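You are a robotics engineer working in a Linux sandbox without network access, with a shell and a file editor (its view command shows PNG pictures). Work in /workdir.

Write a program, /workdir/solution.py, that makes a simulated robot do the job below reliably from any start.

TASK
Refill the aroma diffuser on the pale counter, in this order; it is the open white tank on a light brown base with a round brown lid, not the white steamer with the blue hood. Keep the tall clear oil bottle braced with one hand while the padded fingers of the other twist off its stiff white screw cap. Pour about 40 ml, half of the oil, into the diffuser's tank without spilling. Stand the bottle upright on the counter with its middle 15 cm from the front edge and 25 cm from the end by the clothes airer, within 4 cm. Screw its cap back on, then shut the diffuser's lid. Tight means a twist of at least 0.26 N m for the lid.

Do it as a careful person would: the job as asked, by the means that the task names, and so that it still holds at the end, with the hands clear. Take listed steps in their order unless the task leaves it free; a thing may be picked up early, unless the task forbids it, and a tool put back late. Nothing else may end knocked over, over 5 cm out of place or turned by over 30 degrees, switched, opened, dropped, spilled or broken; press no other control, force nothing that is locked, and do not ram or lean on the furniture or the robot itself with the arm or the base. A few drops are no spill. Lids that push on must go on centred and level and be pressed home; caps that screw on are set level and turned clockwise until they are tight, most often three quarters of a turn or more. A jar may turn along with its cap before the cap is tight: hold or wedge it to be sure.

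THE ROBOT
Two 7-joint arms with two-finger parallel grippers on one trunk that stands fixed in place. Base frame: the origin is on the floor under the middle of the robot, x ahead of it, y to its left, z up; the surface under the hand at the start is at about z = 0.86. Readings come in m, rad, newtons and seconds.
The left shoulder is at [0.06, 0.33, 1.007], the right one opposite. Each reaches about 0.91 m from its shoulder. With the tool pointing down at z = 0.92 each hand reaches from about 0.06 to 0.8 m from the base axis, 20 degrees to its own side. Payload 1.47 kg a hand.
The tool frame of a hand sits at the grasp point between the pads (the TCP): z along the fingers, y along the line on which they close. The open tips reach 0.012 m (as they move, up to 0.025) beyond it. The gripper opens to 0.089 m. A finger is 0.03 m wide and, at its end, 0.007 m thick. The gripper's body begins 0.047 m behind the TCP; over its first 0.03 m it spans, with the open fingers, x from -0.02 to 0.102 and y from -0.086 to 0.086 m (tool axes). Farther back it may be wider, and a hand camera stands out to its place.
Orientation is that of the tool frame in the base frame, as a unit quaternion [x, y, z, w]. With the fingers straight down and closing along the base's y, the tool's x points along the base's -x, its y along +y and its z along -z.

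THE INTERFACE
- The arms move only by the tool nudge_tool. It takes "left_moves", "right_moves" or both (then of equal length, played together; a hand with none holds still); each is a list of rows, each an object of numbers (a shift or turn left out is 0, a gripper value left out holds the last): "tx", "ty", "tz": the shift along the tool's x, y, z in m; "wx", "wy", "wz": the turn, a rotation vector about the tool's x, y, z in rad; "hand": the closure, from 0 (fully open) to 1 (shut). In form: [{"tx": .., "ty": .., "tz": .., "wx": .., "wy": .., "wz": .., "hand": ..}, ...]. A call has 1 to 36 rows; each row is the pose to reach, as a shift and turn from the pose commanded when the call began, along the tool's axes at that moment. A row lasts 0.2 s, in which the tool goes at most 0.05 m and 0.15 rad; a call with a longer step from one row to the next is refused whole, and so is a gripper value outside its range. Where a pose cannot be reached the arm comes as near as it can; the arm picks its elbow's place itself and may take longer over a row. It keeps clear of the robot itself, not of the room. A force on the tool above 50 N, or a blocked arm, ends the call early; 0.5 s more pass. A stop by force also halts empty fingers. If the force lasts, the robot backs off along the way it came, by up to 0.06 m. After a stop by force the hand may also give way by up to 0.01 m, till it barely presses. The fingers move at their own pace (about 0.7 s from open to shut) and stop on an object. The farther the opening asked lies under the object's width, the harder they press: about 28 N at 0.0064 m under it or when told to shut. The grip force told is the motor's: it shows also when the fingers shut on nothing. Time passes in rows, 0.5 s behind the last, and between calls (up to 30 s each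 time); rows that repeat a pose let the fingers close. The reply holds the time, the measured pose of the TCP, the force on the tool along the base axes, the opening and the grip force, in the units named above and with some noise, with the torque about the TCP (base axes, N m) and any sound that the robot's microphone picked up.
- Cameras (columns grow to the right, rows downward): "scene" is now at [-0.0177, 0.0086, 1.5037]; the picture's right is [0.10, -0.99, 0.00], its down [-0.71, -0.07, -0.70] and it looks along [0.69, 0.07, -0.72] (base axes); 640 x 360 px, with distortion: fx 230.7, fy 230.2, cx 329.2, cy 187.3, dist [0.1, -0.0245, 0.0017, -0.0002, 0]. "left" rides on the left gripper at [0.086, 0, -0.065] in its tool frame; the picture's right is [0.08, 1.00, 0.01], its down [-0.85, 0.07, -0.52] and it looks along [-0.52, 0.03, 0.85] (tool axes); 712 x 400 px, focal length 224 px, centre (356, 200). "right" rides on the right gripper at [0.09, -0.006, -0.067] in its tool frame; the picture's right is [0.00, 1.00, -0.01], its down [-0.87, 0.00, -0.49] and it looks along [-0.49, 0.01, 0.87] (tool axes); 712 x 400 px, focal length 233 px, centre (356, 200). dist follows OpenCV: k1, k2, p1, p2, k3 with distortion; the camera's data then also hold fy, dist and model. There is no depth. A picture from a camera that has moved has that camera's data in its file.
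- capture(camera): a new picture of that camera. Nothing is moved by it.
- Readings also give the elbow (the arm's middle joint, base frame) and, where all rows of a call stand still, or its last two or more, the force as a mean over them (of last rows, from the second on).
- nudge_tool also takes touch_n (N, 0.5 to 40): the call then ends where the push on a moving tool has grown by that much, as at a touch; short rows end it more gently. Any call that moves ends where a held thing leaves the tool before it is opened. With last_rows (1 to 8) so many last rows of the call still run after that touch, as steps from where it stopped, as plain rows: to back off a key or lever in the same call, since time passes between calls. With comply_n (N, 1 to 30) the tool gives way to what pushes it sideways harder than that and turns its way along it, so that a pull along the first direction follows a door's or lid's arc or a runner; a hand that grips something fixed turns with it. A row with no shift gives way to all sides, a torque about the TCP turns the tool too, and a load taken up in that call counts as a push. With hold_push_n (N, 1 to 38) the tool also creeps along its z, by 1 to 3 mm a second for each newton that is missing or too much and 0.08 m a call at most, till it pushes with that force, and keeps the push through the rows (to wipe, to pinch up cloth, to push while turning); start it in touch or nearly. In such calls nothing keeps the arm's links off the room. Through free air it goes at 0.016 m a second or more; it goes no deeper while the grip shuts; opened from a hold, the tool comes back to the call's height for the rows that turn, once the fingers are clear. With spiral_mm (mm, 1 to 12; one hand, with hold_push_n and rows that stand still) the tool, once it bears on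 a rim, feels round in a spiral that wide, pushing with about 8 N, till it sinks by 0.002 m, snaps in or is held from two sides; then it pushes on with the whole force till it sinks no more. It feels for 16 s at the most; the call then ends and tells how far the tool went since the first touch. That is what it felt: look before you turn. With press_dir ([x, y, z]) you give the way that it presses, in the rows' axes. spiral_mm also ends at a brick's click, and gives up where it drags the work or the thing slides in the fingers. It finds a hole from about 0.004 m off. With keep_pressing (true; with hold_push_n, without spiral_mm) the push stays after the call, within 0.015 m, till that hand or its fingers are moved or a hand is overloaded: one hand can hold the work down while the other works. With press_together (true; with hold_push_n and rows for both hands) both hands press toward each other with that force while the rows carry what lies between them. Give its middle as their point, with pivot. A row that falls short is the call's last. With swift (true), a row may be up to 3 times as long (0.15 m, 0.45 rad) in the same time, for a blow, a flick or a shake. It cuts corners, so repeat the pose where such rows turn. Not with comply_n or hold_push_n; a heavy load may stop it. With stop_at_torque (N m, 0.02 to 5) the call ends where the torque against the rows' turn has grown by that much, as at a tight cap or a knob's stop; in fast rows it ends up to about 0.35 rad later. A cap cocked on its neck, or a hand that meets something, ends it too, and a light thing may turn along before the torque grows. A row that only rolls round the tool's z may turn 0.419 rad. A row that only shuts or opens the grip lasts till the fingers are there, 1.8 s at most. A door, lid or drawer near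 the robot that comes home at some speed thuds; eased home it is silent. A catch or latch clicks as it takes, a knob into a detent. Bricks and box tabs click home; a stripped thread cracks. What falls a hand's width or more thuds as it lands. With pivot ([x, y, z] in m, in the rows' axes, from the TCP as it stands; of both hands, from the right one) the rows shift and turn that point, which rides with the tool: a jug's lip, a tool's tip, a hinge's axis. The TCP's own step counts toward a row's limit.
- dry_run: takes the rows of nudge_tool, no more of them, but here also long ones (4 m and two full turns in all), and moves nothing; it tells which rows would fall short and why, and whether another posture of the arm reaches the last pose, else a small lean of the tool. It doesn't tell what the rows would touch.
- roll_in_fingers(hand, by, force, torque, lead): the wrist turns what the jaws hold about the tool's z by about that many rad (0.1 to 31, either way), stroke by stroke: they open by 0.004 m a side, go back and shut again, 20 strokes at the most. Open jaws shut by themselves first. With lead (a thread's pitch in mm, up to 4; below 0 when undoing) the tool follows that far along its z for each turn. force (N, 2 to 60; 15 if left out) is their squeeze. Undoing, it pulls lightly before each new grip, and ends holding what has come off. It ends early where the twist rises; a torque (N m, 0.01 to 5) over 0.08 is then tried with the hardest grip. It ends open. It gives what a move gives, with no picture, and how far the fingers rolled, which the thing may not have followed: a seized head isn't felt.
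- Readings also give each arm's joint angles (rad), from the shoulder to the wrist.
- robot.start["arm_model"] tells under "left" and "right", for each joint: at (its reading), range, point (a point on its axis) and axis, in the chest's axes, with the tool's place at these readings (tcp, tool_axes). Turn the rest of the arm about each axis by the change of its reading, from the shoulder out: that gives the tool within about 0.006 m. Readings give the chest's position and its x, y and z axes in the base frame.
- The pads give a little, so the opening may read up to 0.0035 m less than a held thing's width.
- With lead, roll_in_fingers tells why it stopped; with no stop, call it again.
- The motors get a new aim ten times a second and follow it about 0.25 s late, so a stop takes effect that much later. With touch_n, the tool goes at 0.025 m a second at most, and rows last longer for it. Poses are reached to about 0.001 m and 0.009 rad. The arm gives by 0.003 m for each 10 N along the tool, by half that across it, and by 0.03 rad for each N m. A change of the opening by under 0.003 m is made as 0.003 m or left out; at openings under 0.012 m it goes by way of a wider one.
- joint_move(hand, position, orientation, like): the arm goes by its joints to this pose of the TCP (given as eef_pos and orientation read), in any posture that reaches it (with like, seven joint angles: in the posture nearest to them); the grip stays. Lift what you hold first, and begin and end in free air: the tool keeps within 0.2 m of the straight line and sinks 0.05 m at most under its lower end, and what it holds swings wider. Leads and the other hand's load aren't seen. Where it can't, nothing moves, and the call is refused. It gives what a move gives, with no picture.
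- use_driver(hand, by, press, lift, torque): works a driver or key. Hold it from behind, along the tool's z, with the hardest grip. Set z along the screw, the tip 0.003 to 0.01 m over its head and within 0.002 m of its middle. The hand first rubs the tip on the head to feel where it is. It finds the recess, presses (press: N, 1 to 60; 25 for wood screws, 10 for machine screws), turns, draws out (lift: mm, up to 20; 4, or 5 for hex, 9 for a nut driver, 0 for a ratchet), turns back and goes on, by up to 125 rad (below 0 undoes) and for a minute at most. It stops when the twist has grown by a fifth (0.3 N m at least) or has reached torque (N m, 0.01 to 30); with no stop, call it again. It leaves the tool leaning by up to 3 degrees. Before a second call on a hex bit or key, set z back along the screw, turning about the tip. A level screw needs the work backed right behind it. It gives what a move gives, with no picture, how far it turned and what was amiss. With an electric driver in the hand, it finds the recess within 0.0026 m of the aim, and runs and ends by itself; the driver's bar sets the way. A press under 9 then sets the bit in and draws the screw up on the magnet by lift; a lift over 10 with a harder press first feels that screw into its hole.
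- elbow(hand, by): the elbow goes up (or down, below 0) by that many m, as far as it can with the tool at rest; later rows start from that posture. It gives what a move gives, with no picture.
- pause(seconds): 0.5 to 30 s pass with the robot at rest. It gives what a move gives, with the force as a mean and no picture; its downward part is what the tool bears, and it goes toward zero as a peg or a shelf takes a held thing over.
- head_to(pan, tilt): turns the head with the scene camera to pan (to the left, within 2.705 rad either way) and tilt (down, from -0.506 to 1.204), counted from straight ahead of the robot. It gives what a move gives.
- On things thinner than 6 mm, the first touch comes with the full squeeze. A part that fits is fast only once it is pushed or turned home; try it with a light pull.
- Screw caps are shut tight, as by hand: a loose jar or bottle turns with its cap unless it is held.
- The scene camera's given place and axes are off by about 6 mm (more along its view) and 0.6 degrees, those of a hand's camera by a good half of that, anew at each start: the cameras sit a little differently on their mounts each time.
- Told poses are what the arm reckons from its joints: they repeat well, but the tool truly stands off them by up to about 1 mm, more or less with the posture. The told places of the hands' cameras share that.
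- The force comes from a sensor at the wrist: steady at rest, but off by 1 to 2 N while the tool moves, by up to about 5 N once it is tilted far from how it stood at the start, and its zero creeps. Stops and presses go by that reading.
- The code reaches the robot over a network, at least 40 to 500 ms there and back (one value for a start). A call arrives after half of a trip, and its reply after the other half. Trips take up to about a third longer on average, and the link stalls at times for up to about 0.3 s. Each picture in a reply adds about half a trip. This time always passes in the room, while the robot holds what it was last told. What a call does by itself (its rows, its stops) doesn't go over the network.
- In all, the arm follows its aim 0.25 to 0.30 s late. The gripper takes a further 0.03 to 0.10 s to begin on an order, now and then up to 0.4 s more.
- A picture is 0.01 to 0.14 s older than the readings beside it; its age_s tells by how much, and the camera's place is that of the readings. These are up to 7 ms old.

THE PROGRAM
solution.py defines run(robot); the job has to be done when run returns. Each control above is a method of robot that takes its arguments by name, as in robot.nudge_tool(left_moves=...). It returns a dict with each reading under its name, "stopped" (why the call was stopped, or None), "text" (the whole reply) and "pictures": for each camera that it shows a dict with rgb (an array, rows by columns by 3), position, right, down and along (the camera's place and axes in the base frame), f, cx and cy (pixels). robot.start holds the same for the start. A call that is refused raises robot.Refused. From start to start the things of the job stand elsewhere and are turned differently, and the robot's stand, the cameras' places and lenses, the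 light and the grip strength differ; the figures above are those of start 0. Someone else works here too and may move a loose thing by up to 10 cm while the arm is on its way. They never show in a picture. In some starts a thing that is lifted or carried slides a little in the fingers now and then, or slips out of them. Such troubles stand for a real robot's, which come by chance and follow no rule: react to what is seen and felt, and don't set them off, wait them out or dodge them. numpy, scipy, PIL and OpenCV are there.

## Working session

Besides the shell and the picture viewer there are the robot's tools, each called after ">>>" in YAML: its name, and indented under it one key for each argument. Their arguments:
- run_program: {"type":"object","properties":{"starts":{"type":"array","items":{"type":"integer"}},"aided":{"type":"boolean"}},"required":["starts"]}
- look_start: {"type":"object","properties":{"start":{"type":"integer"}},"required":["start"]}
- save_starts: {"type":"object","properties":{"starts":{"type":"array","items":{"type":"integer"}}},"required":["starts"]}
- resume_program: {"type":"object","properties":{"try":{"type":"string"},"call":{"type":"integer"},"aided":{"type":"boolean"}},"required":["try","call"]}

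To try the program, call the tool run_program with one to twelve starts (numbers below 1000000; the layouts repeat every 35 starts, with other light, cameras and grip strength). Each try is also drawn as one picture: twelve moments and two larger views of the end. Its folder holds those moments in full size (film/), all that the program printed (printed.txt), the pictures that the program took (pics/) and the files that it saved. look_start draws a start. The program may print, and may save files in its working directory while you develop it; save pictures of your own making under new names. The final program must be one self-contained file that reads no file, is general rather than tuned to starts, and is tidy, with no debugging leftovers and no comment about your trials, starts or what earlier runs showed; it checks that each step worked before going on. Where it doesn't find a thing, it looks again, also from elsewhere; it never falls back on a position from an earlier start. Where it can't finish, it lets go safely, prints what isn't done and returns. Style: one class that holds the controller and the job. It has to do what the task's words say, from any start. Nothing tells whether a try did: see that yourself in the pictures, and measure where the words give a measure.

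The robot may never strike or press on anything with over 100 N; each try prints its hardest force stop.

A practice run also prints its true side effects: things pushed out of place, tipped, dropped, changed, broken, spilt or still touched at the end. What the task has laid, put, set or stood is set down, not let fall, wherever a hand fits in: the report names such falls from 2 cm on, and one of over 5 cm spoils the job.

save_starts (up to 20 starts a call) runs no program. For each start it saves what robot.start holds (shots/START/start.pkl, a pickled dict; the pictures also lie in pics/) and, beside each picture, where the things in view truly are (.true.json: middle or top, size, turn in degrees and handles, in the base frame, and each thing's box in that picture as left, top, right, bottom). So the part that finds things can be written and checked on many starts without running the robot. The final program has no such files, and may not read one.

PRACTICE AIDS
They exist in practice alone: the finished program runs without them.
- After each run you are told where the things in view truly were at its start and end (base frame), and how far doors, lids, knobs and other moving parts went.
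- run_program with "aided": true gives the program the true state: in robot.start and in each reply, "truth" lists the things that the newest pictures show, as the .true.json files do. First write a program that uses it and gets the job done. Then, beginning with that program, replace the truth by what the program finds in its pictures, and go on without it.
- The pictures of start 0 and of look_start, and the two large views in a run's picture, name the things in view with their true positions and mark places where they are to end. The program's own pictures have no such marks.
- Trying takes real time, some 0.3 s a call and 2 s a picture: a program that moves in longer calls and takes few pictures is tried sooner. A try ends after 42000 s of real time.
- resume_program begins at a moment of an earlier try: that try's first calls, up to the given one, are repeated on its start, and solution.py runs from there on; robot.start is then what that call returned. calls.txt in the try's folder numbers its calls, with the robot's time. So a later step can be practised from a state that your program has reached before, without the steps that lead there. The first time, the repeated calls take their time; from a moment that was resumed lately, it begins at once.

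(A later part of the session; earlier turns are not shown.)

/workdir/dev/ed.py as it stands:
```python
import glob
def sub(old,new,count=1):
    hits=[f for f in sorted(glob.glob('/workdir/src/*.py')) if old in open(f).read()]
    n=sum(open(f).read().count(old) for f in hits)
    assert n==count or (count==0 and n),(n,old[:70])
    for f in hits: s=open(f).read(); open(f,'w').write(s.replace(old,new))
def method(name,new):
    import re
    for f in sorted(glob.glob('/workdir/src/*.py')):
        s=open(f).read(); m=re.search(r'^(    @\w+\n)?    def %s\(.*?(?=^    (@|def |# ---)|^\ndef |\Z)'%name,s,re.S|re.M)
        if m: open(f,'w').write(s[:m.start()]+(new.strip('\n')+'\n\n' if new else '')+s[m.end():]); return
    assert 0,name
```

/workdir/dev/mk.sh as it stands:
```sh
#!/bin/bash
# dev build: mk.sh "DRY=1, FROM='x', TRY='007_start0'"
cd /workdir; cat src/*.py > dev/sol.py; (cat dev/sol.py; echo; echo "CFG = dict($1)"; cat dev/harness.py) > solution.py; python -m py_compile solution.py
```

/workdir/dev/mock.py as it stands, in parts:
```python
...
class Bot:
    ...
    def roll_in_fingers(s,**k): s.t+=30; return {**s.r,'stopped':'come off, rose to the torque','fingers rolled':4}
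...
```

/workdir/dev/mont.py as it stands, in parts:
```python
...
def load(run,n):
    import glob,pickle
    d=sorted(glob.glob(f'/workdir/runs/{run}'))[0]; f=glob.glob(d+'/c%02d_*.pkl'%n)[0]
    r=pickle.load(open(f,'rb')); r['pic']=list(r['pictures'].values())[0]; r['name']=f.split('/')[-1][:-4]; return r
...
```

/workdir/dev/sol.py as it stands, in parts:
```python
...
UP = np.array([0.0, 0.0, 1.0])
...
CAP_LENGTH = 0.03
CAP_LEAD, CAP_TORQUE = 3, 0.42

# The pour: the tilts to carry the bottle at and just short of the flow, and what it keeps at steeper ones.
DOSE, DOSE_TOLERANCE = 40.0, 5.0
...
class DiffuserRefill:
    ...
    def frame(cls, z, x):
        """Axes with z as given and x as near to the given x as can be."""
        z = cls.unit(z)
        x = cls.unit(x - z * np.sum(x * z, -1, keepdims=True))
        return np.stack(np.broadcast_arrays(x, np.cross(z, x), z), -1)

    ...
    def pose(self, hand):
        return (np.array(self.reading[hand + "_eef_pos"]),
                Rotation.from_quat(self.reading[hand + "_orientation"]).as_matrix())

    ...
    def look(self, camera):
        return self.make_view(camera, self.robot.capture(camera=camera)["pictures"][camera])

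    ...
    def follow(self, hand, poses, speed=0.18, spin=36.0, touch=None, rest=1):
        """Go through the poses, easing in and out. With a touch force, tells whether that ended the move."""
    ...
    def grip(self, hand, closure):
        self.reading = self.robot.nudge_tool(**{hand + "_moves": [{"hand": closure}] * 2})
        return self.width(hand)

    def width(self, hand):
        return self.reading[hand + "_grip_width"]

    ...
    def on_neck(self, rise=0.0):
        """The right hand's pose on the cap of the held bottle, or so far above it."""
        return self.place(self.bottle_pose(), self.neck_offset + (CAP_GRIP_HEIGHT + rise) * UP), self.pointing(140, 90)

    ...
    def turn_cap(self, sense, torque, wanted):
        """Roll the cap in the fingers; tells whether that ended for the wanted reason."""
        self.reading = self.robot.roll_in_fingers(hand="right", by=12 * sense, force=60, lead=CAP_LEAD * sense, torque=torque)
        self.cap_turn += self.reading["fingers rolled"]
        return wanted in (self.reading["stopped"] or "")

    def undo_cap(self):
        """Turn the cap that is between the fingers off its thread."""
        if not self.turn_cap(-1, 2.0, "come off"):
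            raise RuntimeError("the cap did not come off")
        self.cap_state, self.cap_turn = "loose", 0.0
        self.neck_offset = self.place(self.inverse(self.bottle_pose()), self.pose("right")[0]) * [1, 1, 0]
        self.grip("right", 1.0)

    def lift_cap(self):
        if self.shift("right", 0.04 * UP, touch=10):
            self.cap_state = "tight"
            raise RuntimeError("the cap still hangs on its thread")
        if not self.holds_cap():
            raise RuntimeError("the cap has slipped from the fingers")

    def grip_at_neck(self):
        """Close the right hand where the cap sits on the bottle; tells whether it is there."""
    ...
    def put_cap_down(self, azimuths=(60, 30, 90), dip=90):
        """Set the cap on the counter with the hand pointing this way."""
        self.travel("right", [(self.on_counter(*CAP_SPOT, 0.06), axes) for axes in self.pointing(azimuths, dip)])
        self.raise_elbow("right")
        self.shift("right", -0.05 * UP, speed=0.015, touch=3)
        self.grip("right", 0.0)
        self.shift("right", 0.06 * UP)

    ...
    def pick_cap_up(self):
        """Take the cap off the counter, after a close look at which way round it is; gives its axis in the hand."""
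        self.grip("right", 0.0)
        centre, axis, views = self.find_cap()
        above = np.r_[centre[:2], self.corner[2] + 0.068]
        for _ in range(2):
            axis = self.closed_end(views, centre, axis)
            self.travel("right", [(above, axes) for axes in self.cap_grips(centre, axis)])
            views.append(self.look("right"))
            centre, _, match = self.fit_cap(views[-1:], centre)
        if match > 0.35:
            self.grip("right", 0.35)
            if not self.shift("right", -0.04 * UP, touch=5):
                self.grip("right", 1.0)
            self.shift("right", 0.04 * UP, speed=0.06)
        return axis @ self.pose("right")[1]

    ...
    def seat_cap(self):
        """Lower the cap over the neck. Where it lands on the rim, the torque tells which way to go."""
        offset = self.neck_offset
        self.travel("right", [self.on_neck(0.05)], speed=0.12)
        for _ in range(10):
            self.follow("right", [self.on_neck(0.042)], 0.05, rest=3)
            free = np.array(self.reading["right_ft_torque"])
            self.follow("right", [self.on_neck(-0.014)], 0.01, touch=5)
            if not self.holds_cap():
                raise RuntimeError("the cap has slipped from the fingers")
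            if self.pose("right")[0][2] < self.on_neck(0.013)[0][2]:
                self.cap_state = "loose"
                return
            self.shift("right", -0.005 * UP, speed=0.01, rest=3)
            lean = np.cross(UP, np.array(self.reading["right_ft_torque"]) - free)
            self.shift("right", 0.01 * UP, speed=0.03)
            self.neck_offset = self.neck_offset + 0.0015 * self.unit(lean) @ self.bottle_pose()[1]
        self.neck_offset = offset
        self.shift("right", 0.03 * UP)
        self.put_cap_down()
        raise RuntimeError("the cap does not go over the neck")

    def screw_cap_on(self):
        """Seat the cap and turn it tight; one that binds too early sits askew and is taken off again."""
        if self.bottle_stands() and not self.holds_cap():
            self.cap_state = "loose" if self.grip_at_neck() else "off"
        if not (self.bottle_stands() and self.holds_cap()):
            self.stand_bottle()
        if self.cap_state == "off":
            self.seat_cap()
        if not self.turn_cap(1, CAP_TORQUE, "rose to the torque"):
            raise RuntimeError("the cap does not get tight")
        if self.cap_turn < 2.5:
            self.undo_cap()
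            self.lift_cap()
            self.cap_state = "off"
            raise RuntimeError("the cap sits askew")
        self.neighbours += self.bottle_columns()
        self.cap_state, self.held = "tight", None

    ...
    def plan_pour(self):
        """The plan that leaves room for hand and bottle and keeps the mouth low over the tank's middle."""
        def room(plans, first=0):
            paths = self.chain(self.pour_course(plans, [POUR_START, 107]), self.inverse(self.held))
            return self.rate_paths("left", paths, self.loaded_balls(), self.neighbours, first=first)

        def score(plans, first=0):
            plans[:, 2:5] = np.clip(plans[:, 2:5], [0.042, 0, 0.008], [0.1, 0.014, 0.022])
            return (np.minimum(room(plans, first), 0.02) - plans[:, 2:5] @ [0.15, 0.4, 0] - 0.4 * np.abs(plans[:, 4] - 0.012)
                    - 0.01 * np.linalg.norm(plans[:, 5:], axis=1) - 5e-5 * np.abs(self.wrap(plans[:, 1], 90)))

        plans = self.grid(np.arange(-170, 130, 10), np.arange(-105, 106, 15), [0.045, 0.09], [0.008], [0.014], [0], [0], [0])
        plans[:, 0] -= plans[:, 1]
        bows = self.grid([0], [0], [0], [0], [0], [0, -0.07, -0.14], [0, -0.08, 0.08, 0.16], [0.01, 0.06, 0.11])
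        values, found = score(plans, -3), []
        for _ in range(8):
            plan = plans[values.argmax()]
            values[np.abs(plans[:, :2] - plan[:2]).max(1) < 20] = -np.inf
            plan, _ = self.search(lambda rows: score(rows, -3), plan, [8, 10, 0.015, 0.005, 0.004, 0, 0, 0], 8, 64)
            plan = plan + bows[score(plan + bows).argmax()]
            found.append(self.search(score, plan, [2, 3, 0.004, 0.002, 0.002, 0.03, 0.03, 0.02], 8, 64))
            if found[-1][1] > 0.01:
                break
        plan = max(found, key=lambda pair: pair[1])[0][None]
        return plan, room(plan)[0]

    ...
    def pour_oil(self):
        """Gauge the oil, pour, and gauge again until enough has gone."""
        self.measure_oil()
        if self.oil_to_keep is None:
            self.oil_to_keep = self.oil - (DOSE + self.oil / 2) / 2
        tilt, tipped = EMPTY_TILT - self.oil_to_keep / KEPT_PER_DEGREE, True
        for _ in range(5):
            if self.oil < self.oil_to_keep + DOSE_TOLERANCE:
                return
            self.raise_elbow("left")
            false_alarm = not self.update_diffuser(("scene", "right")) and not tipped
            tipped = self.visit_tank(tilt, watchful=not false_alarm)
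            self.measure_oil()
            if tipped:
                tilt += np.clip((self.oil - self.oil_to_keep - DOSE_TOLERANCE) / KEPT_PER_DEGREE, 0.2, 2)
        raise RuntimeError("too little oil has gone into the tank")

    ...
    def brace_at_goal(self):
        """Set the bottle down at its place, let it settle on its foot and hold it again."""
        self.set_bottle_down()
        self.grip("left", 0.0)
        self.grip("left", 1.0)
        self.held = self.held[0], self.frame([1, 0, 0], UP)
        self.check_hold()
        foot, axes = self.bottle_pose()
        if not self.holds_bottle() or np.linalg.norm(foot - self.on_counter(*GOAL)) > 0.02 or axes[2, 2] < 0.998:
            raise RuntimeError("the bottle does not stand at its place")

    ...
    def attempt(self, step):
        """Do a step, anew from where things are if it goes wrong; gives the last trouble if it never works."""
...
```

>>> resume_program:
  try: "030_start4"
  call: 127
  aided: true

```text
start 4: the program ran to its end; ended at 266 s after 0 calls; force stops 1, the hardest at 86 N; side effects: scent oil is still touched; scent oil/cap is still touched; picture: runs/032_start4/film.png
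truly, at the start (base frame, m): diffuser oil bottle middle [0.461, -0.026, 0.968], turned 128.0 degrees; aroma diffuser middle [0.61, 0.123, 0.919], turned 161.0 degrees; grooming counter middle [0.569, -0.971, 0.844], turned 94.0 degrees; aroma diffuser hood middle [0.583, 0.044, 1.032], turned to 95.0 degrees (shut 0.0, open 95.0); lid middle [0.461, -0.026, 1.063], turned 128.0 degrees; face steamer hood middle [0.571, -0.188, 1.032], turned to -0.0 degrees (shut 0.0, open 95.0); face steamer switch middle [0.503, -0.201, 0.888], slid to 0.0 (shut 0.0, open 0.014); face steamer middle [0.571, -0.188, 0.919], turned -86.0 degrees; white hand cream pump bottle pump middle [0.645, 0.311, 1.029], slid to -0.0 (shut 0.0, open 0.014); comb middle [0.443, 0.315, 0.864], turned 127.0 degrees; nail polish bottle middle [0.317, -0.339, 0.898], turned -144.0 degrees; aroma diffuser cord middle [0.694, 0.053, 0.907]
truly, at the end (base frame, m): diffuser oil bottle middle [0.327, 0.154, 0.97], turned 100.0 degrees; aroma diffuser middle [0.61, 0.123, 0.919], turned 161.0 degrees; grooming counter middle [0.569, -0.971, 0.844], turned 94.0 degrees; aroma diffuser hood middle [0.583, 0.044, 1.032], turned to 95.0 degrees (shut 0.0, open 95.0); lid middle [0.319, 0.152, 1.07], turned 151.0 degrees; comb middle [0.443, 0.315, 0.864], turned 127.0 degrees; hand cream pump bottle middle [0.649, 0.306, 0.933], turned -147.0 degrees; white hand cream pump bottle pump middle [0.645, 0.311, 1.029], slid to -0.0 (shut 0.0, open 0.014); aroma diffuser cord middle [0.694, 0.053, 0.907]; face steamer switch middle [0.503, -0.201, 0.888], slid to 0.0 (shut 0.0, open 0.014); face steamer hood middle [0.571, -0.188, 1.032], turned to -0.0 degrees (shut 0.0, open 95.0); face steamer middle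 [0.571, -0.188, 0.919], turned -86.0 degrees
truly, parts that move: aroma diffuser hood turns from 0 (shut) to 95 (open) degrees: 95 at the start, 95 to 95 on the way, 95 at the end; face steamer hood turns from 0 (shut) to 95 (open) degrees: -0 at the start, -0 to -0 on the way, -0 at the end; face steamer switch slides from 0 (shut) to 14 (open) mm: 0 at the start, 0 to 0 on the way, 0 at the end; white hand cream pump bottle pump slides from 0 (shut) to 14 (open) mm: -0 at the start, -0 to -0 on the way, -0 at the end; aroma diffuser switch slides from 0 (shut) to 14 (open) mm: 0 at the start, 0 to 0 on the way, 0 at the end
FAILED NameError("name 'robot' is not defined")
calls 135 t 266.3
```

```bash
cd /workdir/dev; cp v028.py ../solution.py; python - <<'E'
from rj import *
T=[cv2.cvtColor(np.array(list(load('032_start4',n)['pictures'].values())[0]['rgb']),cv2.COLOR_RGB2BGR)[:,156:556] for n in range(1,9)]
cv2.imwrite('/workdir/view/a.png',np.vstack([np.hstack(T[::2]),np.hstack(T[1::2])]))
E
```

```text
Traceback (most recent call last):
  File "<stdin>", line 2, in <module>
  File "/workdir/dev/mont.py", line 21, in load
    d=sorted(glob.glob(f'/workdir/runs/{run}'))[0]; f=glob.glob(d+'/c%02d_*.pkl'%n)[0]
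                                                      ~~~~~~~~~~~~~~~~~~~~~~~~~~~~~^^^
IndexError: list index out of range
```

View /workdir/view/a.png

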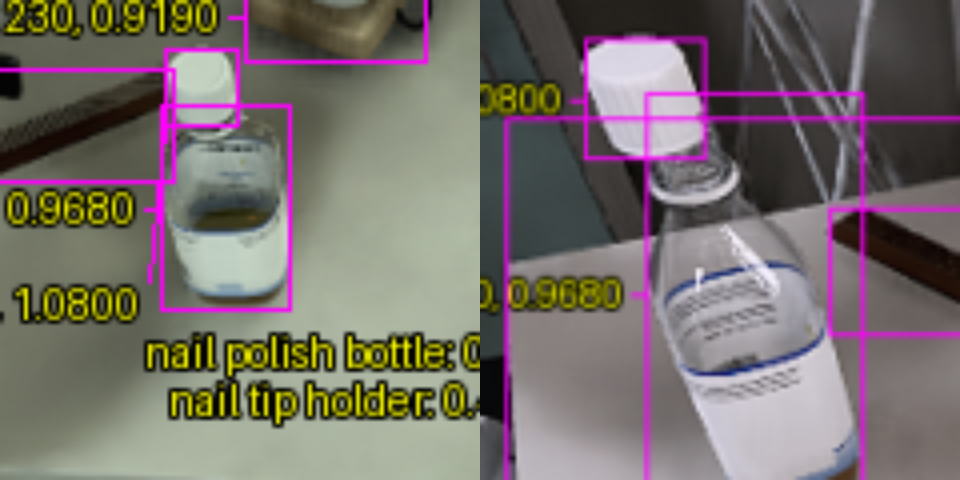

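```bash
cd /workdir/dev; cat > x5.py <<'E'
J.reading=J.robot._r.start
def tell():
    r=J.robot.capture(camera='right'); T={t['name']:t for t in r.get('truth',[])}
    if 'lid' in T: print('lid',T['lid']['centre'],T['lid'].get('tilt'),T['lid']['yaw'],'bottle',T.get('diffuser oil bottle',{}).get('centre'),'tcp',J.pose('right')[0].round(4),J.width('right'),J.reading['right_wrist_force'])
    J.look('right')
tell()
for k in range(4):
    J.reading=J.robot.roll_in_fingers(hand="right",by=1,force=60,lead=3,torque=.42); print(J.reading['stopped'],J.reading['fingers rolled'],J.reading['strokes']); tell()
    if J.reading['stopped']: break
E
./mk.sh "DRY=1,FROM='screw_cap_on',TRY='030_start4',EXP='x5.py'"
```

```text
(no output)
```

>>> resume_program:
  try: "030_start4"
  call: 126
  aided: true

```text
start 4: the program ran to its end; ended at 286 s after 14 calls; force stops 0; side effects: scent oil is still touched; picture: runs/033_start4/film.png
truly, at the start (base frame, m): diffuser oil bottle middle [0.461, -0.026, 0.968], turned 128.0 degrees; aroma diffuser middle [0.61, 0.123, 0.919], turned 161.0 degrees; grooming counter middle [0.569, -0.971, 0.844], turned 94.0 degrees; aroma diffuser hood middle [0.583, 0.044, 1.032], turned to 95.0 degrees (shut 0.0, open 95.0); lid middle [0.461, -0.026, 1.063], turned 128.0 degrees; face steamer hood middle [0.571, -0.188, 1.032], turned to -0.0 degrees (shut 0.0, open 95.0); face steamer switch middle [0.503, -0.201, 0.888], slid to 0.0 (shut 0.0, open 0.014); face steamer middle [0.571, -0.188, 0.919], turned -86.0 degrees; white hand cream pump bottle pump middle [0.645, 0.311, 1.029], slid to -0.0 (shut 0.0, open 0.014); comb middle [0.443, 0.315, 0.864], turned 127.0 degrees; nail polish bottle middle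 [0.317, -0.339, 0.898], turned -144.0 degrees; aroma diffuser cord middle [0.694, 0.053, 0.907]
truly, at the end (base frame, m): diffuser oil bottle middle [0.327, 0.155, 0.968], turned 99.0 degrees; aroma diffuser middle [0.61, 0.123, 0.919], turned 161.0 degrees; grooming counter middle [0.569, -0.971, 0.844], turned 94.0 degrees; aroma diffuser hood middle [0.583, 0.044, 1.032], turned to 95.0 degrees (shut 0.0, open 95.0); lid middle [0.327, 0.155, 1.064], turned 139.0 degrees; comb middle [0.443, 0.315, 0.864], turned 127.0 degrees; hand cream pump bottle middle [0.649, 0.306, 0.933], turned -147.0 degrees; aroma diffuser cord middle [0.694, 0.053, 0.907]; face steamer switch middle [0.503, -0.201, 0.888], slid to 0.0 (shut 0.0, open 0.014); face steamer hood middle [0.571, -0.188, 1.032], turned to -0.0 degrees (shut 0.0, open 95.0); face steamer middle [0.571, -0.188, 0.919], turned -86.0 degrees
truly, parts that move: aroma diffuser hood turns from 0 (shut) to 95 (open) degrees: 95 at the start, 95 to 95 on the way, 95 at the end; face steamer hood turns from 0 (shut) to 95 (open) degrees: -0 at the start, -0 to -0 on the way, -0 at the end; face steamer switch slides from 0 (shut) to 14 (open) mm: 0 at the start, 0 to 0 on the way, 0 at the end; white hand cream pump bottle pump slides from 0 (shut) to 14 (open) mm: -0 at the start, -0 to -0 on the way, -0 at the end; aroma diffuser switch slides from 0 (shut) to 14 (open) mm: 0 at the start, 0 to 0 on the way, 0 at the end
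lid [0.327, 0.156, 1.067] 0 21.0 bottle [0.327, 0.155, 0.969] tcp [0.327 0.156 1.079] 0.0377 [0.8, -0.2, -3.2]
None 0.995 1
lid [0.327, 0.155, 1.066] 0 -49.0 bottle [0.327, 0.155, 0.968] tcp [0.327 0.157 1.082] 0.0555 [0.0, -0.2, 0.1]
None 0.995 1
lid [0.327, 0.155, 1.066] 0 -107.0 bottle [0.327, 0.155, 0.968] tcp [0.327 0.157 1.082] 0.0551 [-0.1, -0.1, 0.3]
None 0.995 1
lid [0.327, 0.155, 1.065] 0 -164.0 bottle [0.327, 0.155, 0.968] tcp [0.327 0.156 1.081] 0.0551 [0.0, 0.0, 0.1]
None 0.995 1
lid [0.327, 0.155, 1.064] 0 139.0 bottle [0.327, 0.155, 0.968] tcp [0.327 0.156 1.081] 0.0551 [-0.2, -0.3, -0.1]
calls 149 t 285.5
```

```bash
cd /workdir/dev; cat > x5.py <<'E'
J.reading=J.robot._r.start
def tell():
    r=J.robot.capture(camera='right'); T={t['name']:t for t in r.get('truth',[])}
    if 'lid' in T: print('lid',T['lid']['centre'],T['lid'].get('tilt'),T['lid']['yaw'],'bottle',T.get('diffuser oil bottle',{}).get('centre'),'tcp',J.pose('right')[0].round(4),J.width('right'),J.reading['right_wrist_force'],J.reading['right_joint angles'])
    J.look('right')
print(J.reading['right_joint angles'],J.reading['right_ft_torque'])
for k in range(1):
    J.reading=J.robot.roll_in_fingers(hand="right",by=12,force=60,lead=3,torque=.42); print(J.reading['stopped'],J.reading['fingers rolled'],J.reading['strokes']); tell()
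    if J.reading['stopped']: break
E
./mk.sh "DRY=1,FROM='screw_cap_on',TRY='030_start4',EXP='x5.py'"
```

```text
(no output)
```

>>> resume_program:
  try: "030_start4"
  call: 126
  aided: true

```text
start 4: the program ran to its end; ended at 301 s after 3 calls; force stops 0; side effects: scent oil is still touched; picture: runs/034_start4/film.png
truly, at the start (base frame, m): diffuser oil bottle middle [0.461, -0.026, 0.968], turned 128.0 degrees; aroma diffuser middle [0.61, 0.123, 0.919], turned 161.0 degrees; grooming counter middle [0.569, -0.971, 0.844], turned 94.0 degrees; aroma diffuser hood middle [0.583, 0.044, 1.032], turned to 95.0 degrees (shut 0.0, open 95.0); lid middle [0.461, -0.026, 1.063], turned 128.0 degrees; face steamer hood middle [0.571, -0.188, 1.032], turned to -0.0 degrees (shut 0.0, open 95.0); face steamer switch middle [0.503, -0.201, 0.888], slid to 0.0 (shut 0.0, open 0.014); face steamer middle [0.571, -0.188, 0.919], turned -86.0 degrees; white hand cream pump bottle pump middle [0.645, 0.311, 1.029], slid to -0.0 (shut 0.0, open 0.014); comb middle [0.443, 0.315, 0.864], turned 127.0 degrees; nail polish bottle middle [0.317, -0.339, 0.898], turned -144.0 degrees; aroma diffuser cord middle [0.694, 0.053, 0.907]
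truly, at the end (base frame, m): diffuser oil bottle middle [0.327, 0.154, 0.969], turned 98.0 degrees; aroma diffuser middle [0.61, 0.123, 0.919], turned 161.0 degrees; grooming counter middle [0.569, -0.971, 0.844], turned 94.0 degrees; aroma diffuser hood middle [0.583, 0.044, 1.032], turned to 95.0 degrees (shut 0.0, open 95.0); lid middle [0.327, 0.156, 1.064], turned -119.0 degrees; comb middle [0.443, 0.315, 0.864], turned 127.0 degrees; aroma diffuser cord middle [0.694, 0.053, 0.907]; face steamer switch middle [0.503, -0.201, 0.888], slid to 0.0 (shut 0.0, open 0.014); face steamer hood middle [0.571, -0.188, 1.032], turned to -0.0 degrees (shut 0.0, open 95.0); face steamer middle [0.571, -0.188, 0.919], turned -86.0 degrees
truly, parts that move: aroma diffuser hood turns from 0 (shut) to 95 (open) degrees: 95 at the start, 95 to 95 on the way, 95 at the end; face steamer hood turns from 0 (shut) to 95 (open) degrees: -0 at the start, -0 to -0 on the way, -0 at the end; face steamer switch slides from 0 (shut) to 14 (open) mm: 0 at the start, 0 to 0 on the way, 0 at the end; white hand cream pump bottle pump slides from 0 (shut) to 14 (open) mm: -0 at the start, -0 to -0 on the way, -0 at the end; aroma diffuser switch slides from 0 (shut) to 14 (open) mm: 0 at the start, 0 to 0 on the way, 0 at the end
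[0.353, 0.419, 0.965, 1.349, -0.342, 1.546, -1.155] [0.12, -0.08, -0.02]
the twist at the wrist rose to the torque asked for 8.517 5
lid [0.327, 0.156, 1.064] 1 -119.0 bottle [0.327, 0.154, 0.969] tcp [0.326 0.156 1.078] 0.0562 [-0.1, -0.3, 0.1] [0.623, 0.311, 0.564, 1.377, -0.168, 1.497, 0.204]
calls 138 t 301.2
```

```bash
cd /workdir/dev; cat > x5.py <<'E'
J.reading=J.robot._r.start
def tell(w):
    r=J.robot.capture(camera='right'); T={t['name']:t for t in r.get('truth',[])}
    if 'lid' in T: print(w,'lid',T['lid']['centre'],T['lid'].get('tilt'),'b',T.get('diffuser oil bottle',{}).get('centre'),'tcp',J.pose('right')[0].round(4),J.reading['right_wrist_force'])
def roll(by,tq=.42):
    J.reading=J.robot.roll_in_fingers(hand="right",by=by,force=60,lead=3*np.sign(by),torque=tq); tell('%s %.1f'%((J.reading['stopped'] or '')[:22],J.reading['fingers rolled']))
for off in ([.004,0,0],[0,.004,0],[-.003,-.003,0]):
    J.grip('right',.35); p,R=J.on_neck(.002); J.follow('right',[(p+R@off,R)],.03); tell(off)
    roll(12)
    if 'rose' not in (J.reading['stopped'] or ''): break
    J.undo_cap(); J.lift_cap(); J.seat_cap()
E
./mk.sh "DRY=1,FROM='screw_cap_on',TRY='030_start4',EXP='x5.py'"
```

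```text
(no output)
```

>>> resume_program:
  try: "030_start4"
  call: 126
  aided: true

```text
start 4: the program ran to its end; ended at 470 s after 33 calls; force stops 0; side effects: scent oil is still touched; scent oil/cap is still touched; picture: runs/035_start4/film.png
truly, at the start (base frame, m): diffuser oil bottle middle [0.461, -0.026, 0.968], turned 128.0 degrees; aroma diffuser middle [0.61, 0.123, 0.919], turned 161.0 degrees; grooming counter middle [0.569, -0.971, 0.844], turned 94.0 degrees; aroma diffuser hood middle [0.583, 0.044, 1.032], turned to 95.0 degrees (shut 0.0, open 95.0); lid middle [0.461, -0.026, 1.063], turned 128.0 degrees; face steamer hood middle [0.571, -0.188, 1.032], turned to -0.0 degrees (shut 0.0, open 95.0); face steamer switch middle [0.503, -0.201, 0.888], slid to 0.0 (shut 0.0, open 0.014); face steamer middle [0.571, -0.188, 0.919], turned -86.0 degrees; white hand cream pump bottle pump middle [0.645, 0.311, 1.029], slid to -0.0 (shut 0.0, open 0.014); comb middle [0.443, 0.315, 0.864], turned 127.0 degrees; nail polish bottle middle [0.317, -0.339, 0.898], turned -144.0 degrees; aroma diffuser cord middle [0.694, 0.053, 0.907]
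truly, at the end (base frame, m): diffuser oil bottle middle [0.327, 0.152, 0.968], turned 94.0 degrees; aroma diffuser middle [0.61, 0.123, 0.919], turned 161.0 degrees; grooming counter middle [0.569, -0.971, 0.844], turned 94.0 degrees; aroma diffuser hood middle [0.583, 0.044, 1.032], turned to 95.0 degrees (shut 0.0, open 95.0); lid middle [0.327, 0.152, 1.066], turned -148.0 degrees; comb middle [0.443, 0.315, 0.864], turned 127.0 degrees; aroma diffuser switch middle [0.625, 0.191, 0.888], slid to 0.0 (shut 0.0, open 0.014); hand cream pump bottle middle [0.649, 0.306, 0.933], turned -147.0 degrees; white hand cream pump bottle pump middle [0.645, 0.311, 1.029], slid to -0.0 (shut 0.0, open 0.014); aroma diffuser cord middle [0.694, 0.053, 0.907]; face steamer hood middle [0.571, -0.188, 1.032], turned to -0.0 degrees (shut 0.0, open 95.0); face steamer switch middle [0.503, -0.201, 0.888], slid to 0.0 (shut 0.0, open 0.014); face steamer middle [0.571, -0.188, 0.919], turned -86.0 degrees
truly, parts that move: aroma diffuser hood turns from 0 (shut) to 95 (open) degrees: 95 at the start, 95 to 95 on the way, 95 at the end; face steamer hood turns from 0 (shut) to 95 (open) degrees: -0 at the start, -0 to -0 on the way, -0 at the end; face steamer switch slides from 0 (shut) to 14 (open) mm: 0 at the start, 0 to 0 on the way, 0 at the end; white hand cream pump bottle pump slides from 0 (shut) to 14 (open) mm: -0 at the start, -0 to -0 on the way, -0 at the end; aroma diffuser switch slides from 0 (shut) to 14 (open) mm: 0 at the start, 0 to 0 on the way, 0 at the end
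[0.004, 0, 0] lid [0.328, 0.155, 1.066] 0 b [0.327, 0.155, 0.968] tcp [0.325 0.159 1.071] [0.0, -0.2, 0.1]
the twist at the wrist 4.5 lid [0.327, 0.154, 1.063] 0 b [0.327, 0.154, 0.968] tcp [0.326 0.154 1.068] [0.0, -0.2, 0.0]
[0, 0.004, 0] lid [0.327, 0.153, 1.066] 0 b [0.327, 0.153, 0.968] tcp [0.329 0.156 1.07 ] [-0.1, -0.2, 0.1]
the twist at the wrist 4.5 lid [0.326, 0.152, 1.063] 0 b [0.326, 0.152, 0.968] tcp [0.326 0.154 1.069] [-0.3, -0.3, 0.1]
[-0.003, -0.003, 0] lid [0.327, 0.152, 1.066] 0 b [0.327, 0.152, 0.968] tcp [0.327 0.147 1.07 ] [0.0, -0.1, 0.4]
the twist at the wrist 4.5 lid [0.327, 0.152, 1.063] 0 b [0.327, 0.152, 0.968] tcp [0.326 0.151 1.069] [0.0, -0.2, 0.1]
calls 168 t 470.1
```

```bash
cd /workdir/dev; cp v028.py ../solution.py; for s in 16 20 8; do echo == $s; grep "^#" ../runs/030_start$s/log.txt | grep -B1 "left the tool" | cut -c1-175 | sed 's/screw_cap_on.stand_bottle.//'; done; echo; grep -v "shot\|joints" ../runs/030_start12/log.txt | sed -n '/== take_bottle/,/== unscrew/p' | grep -v capture | cut -c1-150 | grep "bottle \[\|held\|grip\|move_by_cap nudge"
```

```text
== 16
#106 t200.2 fetch_cap/pick_cap_up/shift nudge_tool [7] p[ 0.435 -0.438  0.924] w36.9 F[ 0.  -0.5 -0.6]  
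#107 t202.2 fetch_cap/put_cap_down/travel nudge_tool [14] p[ 0.391 -0.239  0.92 ] w0.0 F[-0.3 -0.1 -0.2] stopped in row 8 (right hand): the held thin
--
#131 t240.8 brace_at_goal/check_hold capture ['left']   
#132 t243.6 screw_cap_on/seat_cap/travel nudge_tool [18] p[ 0.372 -0.091  1.125] w0.0 F[-0.1 -0.5  0.1] stopped in row 10 (right hand): the held thing left the tool; the comma
--
#209 t398.0 brace_at_goal/check_hold capture ['left']   
#210 t399.9 screw_cap_on/seat_cap/travel nudge_tool [18] p[ 0.392 -0.235  1.135] w0.0 F[ 0.   0.  -0.3] stopped in row 4 (right hand): the held thing left the tool; the comman
--
#258 t497.3 fetch_cap/put_cap_down/travel nudge_tool [24] p[ 0.359 -0.092  0.92 ] w36.9 F[-0.1 -0.5 -0.4]  
#259 t500.8 fetch_cap/put_cap_down/travel nudge_tool [24] p[ 0.36  -0.093  0.919] w0.0 F[ 0.  -0.4  0.1] stopped in row 13 (right hand): the held thi
== 20
#167 t325.7 brace_at_goal/check_hold capture ['left']   
#168 t328.0 screw_cap_on/seat_cap/travel nudge_tool [18] p[ 0.43  -0.195  1.127] w0.0 F[-0.1 -0.4  0.2] stopped in row 7 (right hand): the held thing left the tool; the comman
== 8
#164 t358.7 fetch_cap/pick_cap_up/shift nudge_tool [7] p[ 0.396 -0.078  0.932] w37.2 F[ 0.4 -0.4 -0.7]  
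#165 t363.2 fetch_cap/hold_cap_aside/travel nudge_tool [18] p[ 0.442 -0.267  1.143] w2.0 F[ 0.6 -0.4 -0.5] stopped in row 18 (right hand): the held t

   bottle [0.491 0.078 0.864] yaw 48.0 match 0.44 err [-0.6, -0.0, 0.6] -0.0 age 0
   bottle [0.491 0.079 0.865] yaw 48.3 match 0.35 err [-1.2, 1.0, 1.4] 0.3 age 0
#15 t26.1 take_bottle/make_room/move_by_cap nudge_tool [8] p[0.491 0.078 1.072] w88.9 F[0.2 0.3 0. ]  
#16 t28.2 take_bottle/make_room/move_by_cap/grip nudge_tool [2] p[0.491 0.078 1.073] w36.7 F[0.2 0.4 0.1]  
#17 t31.3 take_bottle/make_room/move_by_cap nudge_tool [11] p[0.492 0.078 1.08 ] w36.7 F[-0.1  0.5 -1.2]  
#19 t35.5 take_bottle/make_room/move_by_cap/withdraw/grip nudge_tool [2] p[0.491 0.078 1.073] w88.6 F[0.1 0.2 0. ]  
   bottle [0.527 0.05  0.864] yaw 14.4 match 0.41 err [-0.7, 0.1, 0.8] 0.4 age 0
   bottle [0.528 0.05  0.864] yaw 14.7 match 0.31 err [-0.2, 0.4, 0.9] 0.7 age 0
#29 t52.9 take_bottle/make_room/move_by_cap nudge_tool [8] p[0.527 0.05  1.072] w88.6 F[0.1 0.2 0.2]  
#30 t54.6 take_bottle/make_room/move_by_cap/grip nudge_tool [2] p[0.527 0.05  1.072] w37.4 F[0.3 0.1 0.3]  
#31 t56.9 take_bottle/make_room/move_by_cap nudge_tool [7] p[0.487 0.05  1.08 ] w37.1 F[ 0.2  0.5 -1.1]  
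#33 t61.2 take_bottle/make_room/move_by_cap/withdraw/grip nudge_tool [2] p[0.487 0.05  1.073] w88.9 F[0.4 0.2 0.1]  
   bottle [0.538 0.029 0.864] yaw 15.4 match 0.39 err [-0.7, 0.7, 0.7] 2.4 age 0
   bottle [0.539 0.029 0.864] yaw 13.9 match 0.31 err [-0.4, 1.0, 0.5] 0.9 age 0
#43 t79.0 take_bottle/make_room/move_by_cap nudge_tool [8] p[0.538 0.029 1.073] w88.9 F[0.  0.2 0.1]  
#44 t80.8 take_bottle/make_room/move_by_cap/grip nudge_tool [2] p[0.538 0.029 1.073] w37.1 F[-0.1  0.2  0.1]  
#45 t83.0 take_bottle/make_room/move_by_cap nudge_tool [7] p[0.498 0.029 1.081] w37.1 F[ 0.   0.1 -1. ]  
#47 t87.3 take_bottle/make_room/move_by_cap/withdraw/grip nudge_tool [2] p[0.499 0.028 1.073] w88.9 F[0.1 0.3 0. ]  
   bottle [ 0.581 -0.006  0.864] yaw 11.6 match 0.41 err [-1.2, -0.2, 0.5] 1.6 age 0
   bottle [ 0.58  -0.004  0.864] yaw 11.1 match 0.51 err [-1.7, 1.5, 0.8] 1.1 age 0
   bottle [ 0.58  -0.005  0.863] yaw 8.2 match 0.67 err [-1.7, 0.7, -0.6] -1.8 age 0
   bottle [ 0.581 -0.006  0.863] yaw 8.7 match 0.68 err [-1.3, 0.4, -0.8] -1.3 age 0
#60 t111.0 take_bottle/close_on_bottle/grip nudge_tool [2] p[ 0.58  -0.005  0.928] w71.7 F[-0.5 -0.4  0.1]  
   held [0.4, 0.0, 2.5] [ 1.    -0.     0.006] match 0.71 err(tool) [0.2, 0.4, -1.4] age 0
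```

```bash
cd /workdir/dev; grep -v "shot\|joints" ../runs/030_start12/log.txt | sed -n '/^#16 /,/^#23 /p' | cut -c1-170; echo; grep -v "shot\|joints" ../runs/030_start12/log.txt | sed -n '/^#58 /,$p' | grep "held\|brace_at_goal\|close_on" | cut -c1-150 | sed 's/screw_cap_on.stand_bottle.//'; for d in ../runs/0*_start12 ../runs/0*_start47; do echo $d; grep "   bottle \[" $d/log.txt | cut -c1-45 | uniq | head -8; done
```

```text
#16 t28.2 take_bottle/make_room/move_by_cap/grip nudge_tool [2] p[0.491 0.078 1.073] w36.7 F[0.2 0.4 0.1]  
#17 t31.3 take_bottle/make_room/move_by_cap nudge_tool [11] p[0.492 0.078 1.08 ] w36.7 F[-0.1  0.5 -1.2]  
#18 t33.9 take_bottle/make_room/move_by_cap/shift nudge_tool [11, 4] p[0.492 0.078 1.073] w36.7 F[0.2 0.4 0.3] stopped in row 9 (right hand): the force on the tool change
#19 t35.5 take_bottle/make_room/move_by_cap/withdraw/grip nudge_tool [2] p[0.491 0.078 1.073] w88.6 F[0.1 0.2 0. ]  
#20 t38.0 take_bottle/make_room/move_by_cap/withdraw/shift nudge_tool [8] p[0.492 0.078 1.123] w88.6 F[ 0.1  0.5 -0.1]  
#21 t41.5 take_bottle/make_room/move_by_cap/withdraw/travel nudge_tool [13] p[ 0.443 -0.222  1.174] w88.6 F[ 0.  -0.1 -0.6]  
#22 t41.5 take_bottle/find_bottle capture ['left']   
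#23 t41.5 take_bottle/find_bottle capture ['scene']   

#59 t109.1 take_bottle/close_on_bottle nudge_tool [6, 8] p[ 0.58  -0.005  0.928] w88.9 F[-0.4 -0.6  0.4]  
#60 t111.0 take_bottle/close_on_bottle/grip nudge_tool [2] p[ 0.58  -0.005  0.928] w71.7 F[-0.5 -0.4  0.1]  
#61 t111.0 take_bottle/close_on_bottle capture ['left']   
   held [0.4, 0.0, 2.5] [ 1.    -0.     0.006] match 0.71 err(tool) [0.2, 0.4, -1.4] age 0
#65 t153.7 unscrew_cap/undo_cap/turn_cap roll_in_fingers ['right', -12, 60, -3, 2.0] p[ 0.584 -0.008  1.081] w37.4 F[ 0.   0.5 -0.1] it has come off i
   held [0.1, 0.0, 2.5] [ 1.   -0.    0.01] match 0.71 err(tool) [0.9, 0.2, -1.8] age 0
   held [-0.2, 0.0, 2.9] [ 1.    -0.     0.008] match 0.74 err(tool) [0.1, 0.3, -1.7] age 0
   held [-0.2, 0.0, 2.9] [ 1.    -0.     0.008] match 0.74 err(tool) [0.2, 0.3, -1.8] age 0
   held [-0.3, 0.0, 3.0] [ 1.    -0.     0.007] match 0.75 err(tool) [0.1, 0.7, -1.4] age 0
   held [0.9, 0.0, 1.2] [ 1.    -0.     0.022] match 0.61 err(tool) [1.9, 0.4, -2.6] age 0
   held [-0.4, 0.0, 3.2] [ 1.    -0.     0.004] match 0.80 err(tool) [-0.7, -0.1, -0.9] age 0
   held [-0.2, 0.0, 3.0] [ 1.    -0.     0.007] match 0.74 err(tool) [0.1, 0.8, -1.1] age 0
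   held [-0.1, 0.0, 2.8] [ 1.    -0.     0.009] match 0.73 err(tool) [0.4, 0.1, -1.0] age 0
   held [-0.1, 0.0, 2.7] [ 1.   -0.    0.01] match 0.73 err(tool) [0.5, 0.1, -1.1] age 0
   held [-0.2, 0.0, 2.9] [ 1.    -0.     0.008] match 0.73 err(tool) [0.3, 0.1, -1.0] age 0
#173 t367.4 stand_bottle/brace_at_goal/set_bottle_down/travel nudge_tool [13] p[0.376 0.166 0.952] w69.6 F[-0.3  0.1 -0.9]  
#174 t368.7 stand_bottle/brace_at_goal/set_bottle_down/raise_elbow elbow ['left', 0.3] p[0.376 0.166 0.952] w69.6 F[-0.4  0.4 -0.5]  
#175 t372.7 stand_bottle/brace_at_goal/set_bottle_down/shift nudge_tool [24, 4] p[0.376 0.166 0.929] w69.6 F[0.  0.3 0.1] stopped in row 16 (left hand
#176 t374.1 stand_bottle/brace_at_goal/grip nudge_tool [2] p[0.376 0.166 0.929] w88.9 F[-0.3  0.1  0. ]  
#177 t376.2 stand_bottle/brace_at_goal/grip nudge_tool [2] p[0.376 0.166 0.929] w69.3 F[-0.4  0.8  4. ]  
#178 t376.2 stand_bottle/brace_at_goal/check_hold capture ['left']   
   held [-10.6, 0.0, 22.2] [ 0.974  0.    -0.226] match 0.11 err(tool) [-10.8, 0.2, 5.7] age 0
../runs/012_start12
   bottle [0.492 0.079 0.864] yaw 49.0 match 
   bottle [0.491 0.08  0.866] yaw 48.3 match 
../runs/013_start12
   bottle [0.491 0.079 0.864] yaw 48.8 match 
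   bottle [0.491 0.079 0.865] yaw 47.5 match 
   bottle [0.492 0.078 0.864] yaw 13.5 match 
   bottle [0.492 0.078 0.863] yaw 12.6 match 
   bottle [0.492 0.079 0.863] yaw 12.8 match 
   bottle [0.492 0.079 0.863] yaw 13.0 match 
   bottle [0.375 0.162 0.864] yaw 3.1 match 0
../runs/030_start12
   bottle [0.491 0.078 0.864] yaw 48.0 match 
   bottle [0.491 0.079 0.865] yaw 48.3 match 
   bottle [0.527 0.05  0.864] yaw 14.4 match 
   bottle [0.528 0.05  0.864] yaw 14.7 match 
   bottle [0.538 0.029 0.864] yaw 15.4 match 
   bottle [0.539 0.029 0.864] yaw 13.9 match 
   bottle [ 0.581 -0.006  0.864] yaw 11.6 mat
   bottle [ 0.58  -0.004  0.864] yaw 11.1 mat
../runs/0*_start47grep: ../runs/0*_start47/log.txt: No such file or directory
```

View /workdir/runs/030_start12/film.png

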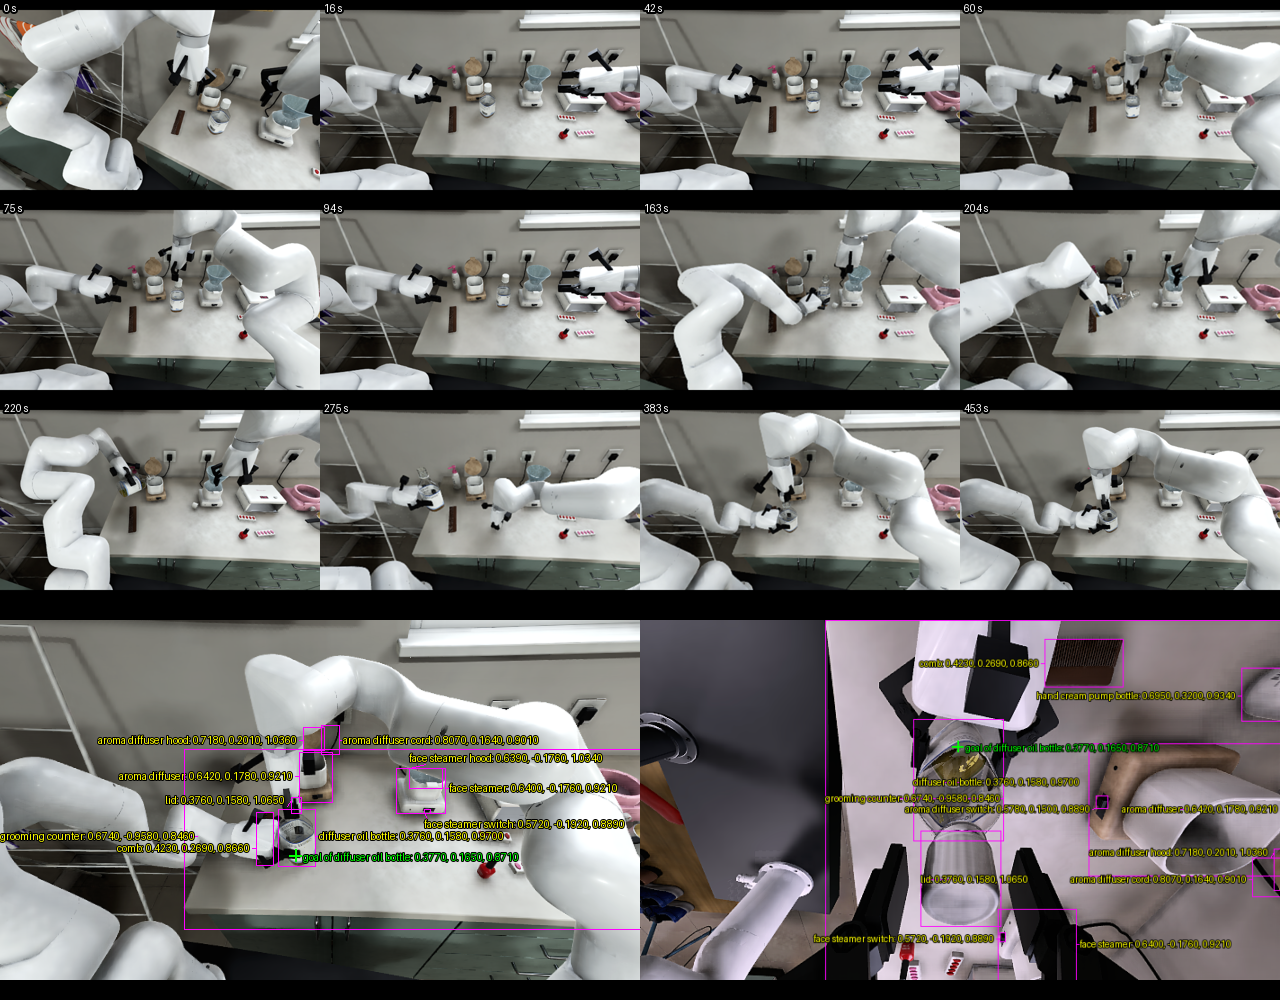

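```bash
cd /workdir/dev; python - <<'E'
from ed import *
sub('''CAP_LEAD, CAP_TORQUE = 3, 0.42
''','''CAP_LEAD, CAP_TORQUE = 3, 0.42
CLOSURE_ROUND_CAP = 0.35
''')
sub('self.grip("right", 0.35)','self.grip("right", CLOSURE_ROUND_CAP)')
sub('''        """Lower the cap over the neck. Where it lands on the rim, the torque tells which way to go."""''',
    '''        """Lower the cap over the neck and let it settle. Where it lands on the rim, the torque tells which way to go."""''')
sub('''                self.cap_state = "loose"
                return
''','''                self.cap_state = "loose"
                self.grip("right", CLOSURE_ROUND_CAP)
                self.follow("right", [self.on_neck(0.002)], 0.03)
                return
''')
sub('''        """Seat the cap and turn it tight; one that binds too early sits askew and is taken off again."""''',
    '''        """Seat the cap and turn it tight; one that binds early or never sits askew and is set down, to be taken anew."""''')
sub('''        if not self.turn_cap(1, CAP_TORQUE, "rose to the torque"):
            raise RuntimeError("the cap does not get tight")
        if self.cap_turn < 2.5:
            self.undo_cap()
            self.lift_cap()
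            self.cap_state = "off"
            raise RuntimeError("the cap sits askew")
''','''        binds = self.turn_cap(1, CAP_TORQUE, "rose to the torque")
        if not binds or self.cap_turn < 2.5:
            if binds:
                self.undo_cap()
            else:
                self.grip_at_neck()
            self.lift_cap()
            self.cap_state, self.cap_turn = "off", 0.0
            self.put_cap_down()
            raise RuntimeError("the cap sits askew")
''')
sub('''        for _ in range(5):
            try:
                return step()''','''        for _ in range(8):
            try:
                return step()''')
sub("self.frame([1, 0, 0], UP)","self.frame([1, 0, 0], self.held[1][:, 0])")
E
cat > x5.py <<'E'
J.reading=J.robot._r.start; J.cap_state='loose'; J.cap_turn=0
real=J.turn_cap; once=[1]
def t(*a):
    if once: once.pop(); return False
    return real(*a)
J.turn_cap=t; J.state=lambda:{}
print(J.attempt(J.screw_cap_on))
E
./mk.sh "DRY=1,FROM='screw_cap_on',TRY='030_start4',EXP='x5.py'"; awk 'length>130' sol.py | wc -l; awk '{if(length>m)m=length}END{print m}' sol.py
```

```text
0
126
```

>>> resume_program:
  try: "030_start4"
  call: 127
  aided: true

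```text
start 4: the program ran to its end; ended at 583 s after 158 calls; force stops 0; side effects: scent oil is still touched; scent oil/cap is still touched; picture: runs/036_start4/film.png
truly, at the start (base frame, m): diffuser oil bottle middle [0.461, -0.026, 0.968], turned 128.0 degrees; aroma diffuser middle [0.61, 0.123, 0.919], turned 161.0 degrees; grooming counter middle [0.569, -0.971, 0.844], turned 94.0 degrees; aroma diffuser hood middle [0.583, 0.044, 1.032], turned to 95.0 degrees (shut 0.0, open 95.0); lid middle [0.461, -0.026, 1.063], turned 128.0 degrees; face steamer hood middle [0.571, -0.188, 1.032], turned to -0.0 degrees (shut 0.0, open 95.0); face steamer switch middle [0.503, -0.201, 0.888], slid to 0.0 (shut 0.0, open 0.014); face steamer middle [0.571, -0.188, 0.919], turned -86.0 degrees; white hand cream pump bottle pump middle [0.645, 0.311, 1.029], slid to -0.0 (shut 0.0, open 0.014); comb middle [0.443, 0.315, 0.864], turned 127.0 degrees; nail polish bottle middle [0.317, -0.339, 0.898], turned -144.0 degrees; aroma diffuser cord middle [0.694, 0.053, 0.907]
truly, at the end (base frame, m): diffuser oil bottle middle [0.343, 0.303, 1.094], turned 93.0 degrees; aroma diffuser middle [0.61, 0.123, 0.919], turned 161.0 degrees; grooming counter middle [0.569, -0.971, 0.844], turned 94.0 degrees; aroma diffuser hood middle [0.583, 0.044, 1.032], turned to 95.0 degrees (shut 0.0, open 95.0); nail tip holder middle [0.413, -0.379, 0.871], turned -80.0 degrees; nail tip holder middle [0.349, -0.436, 0.871], turned -78.0 degrees; nail polish bottle middle [0.317, -0.339, 0.898], turned -144.0 degrees; nail lamp timer button middle [0.536, -0.522, 0.951], slid to -0.0 (shut 0.0, open 0.003); comb middle [0.443, 0.315, 0.864], turned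 127.0 degrees; nail lamp middle [0.572, -0.469, 0.906], turned -86.0 degrees; face steamer switch middle [0.503, -0.201, 0.888], slid to 0.0 (shut 0.0, open 0.014); face steamer hood middle [0.571, -0.188, 1.032], turned to -0.0 degrees (shut 0.0, open 95.0); white hand cream pump bottle pump middle [0.645, 0.311, 1.029], slid to -0.0 (shut 0.0, open 0.014); face steamer middle [0.571, -0.188, 0.919], turned -86.0 degrees; hand cream pump bottle middle [0.649, 0.306, 0.933], turned -147.0 degrees; aroma diffuser switch middle [0.625, 0.191, 0.888], slid to 0.0 (shut 0.0, open 0.014)
truly, parts that move: aroma diffuser hood turns from 0 (shut) to 95 (open) degrees: 95 at the start, 95 to 95 on the way, 95 at the end; face steamer hood turns from 0 (shut) to 95 (open) degrees: -0 at the start, -0 to -0 on the way, -0 at the end; face steamer switch slides from 0 (shut) to 14 (open) mm: 0 at the start, 0 to 0 on the way, 0 at the end; white hand cream pump bottle pump slides from 0 (shut) to 14 (open) mm: -0 at the start, -0 to -0 on the way, -0 at the end; aroma diffuser switch slides from 0 (shut) to 14 (open) mm: 0 at the start, 0 to 0 on the way, 0 at the end; nail lamp timer button slides from 0 (shut) to 3 (open) mm: -0 at the start, -0 to -0 on the way, -0 at the end; wax warmer dial turns from 0 (shut) to 120 (open) degrees: 0 at the start, 0 to 0 on the way, 0 at the end; nail care unit top drawer slides from 0 (shut) to 418 (open) mm: 0 at the start, 0 to 0 on the way, 0 at the end
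the fallen cap was not found
calls 293 t 583.3
```

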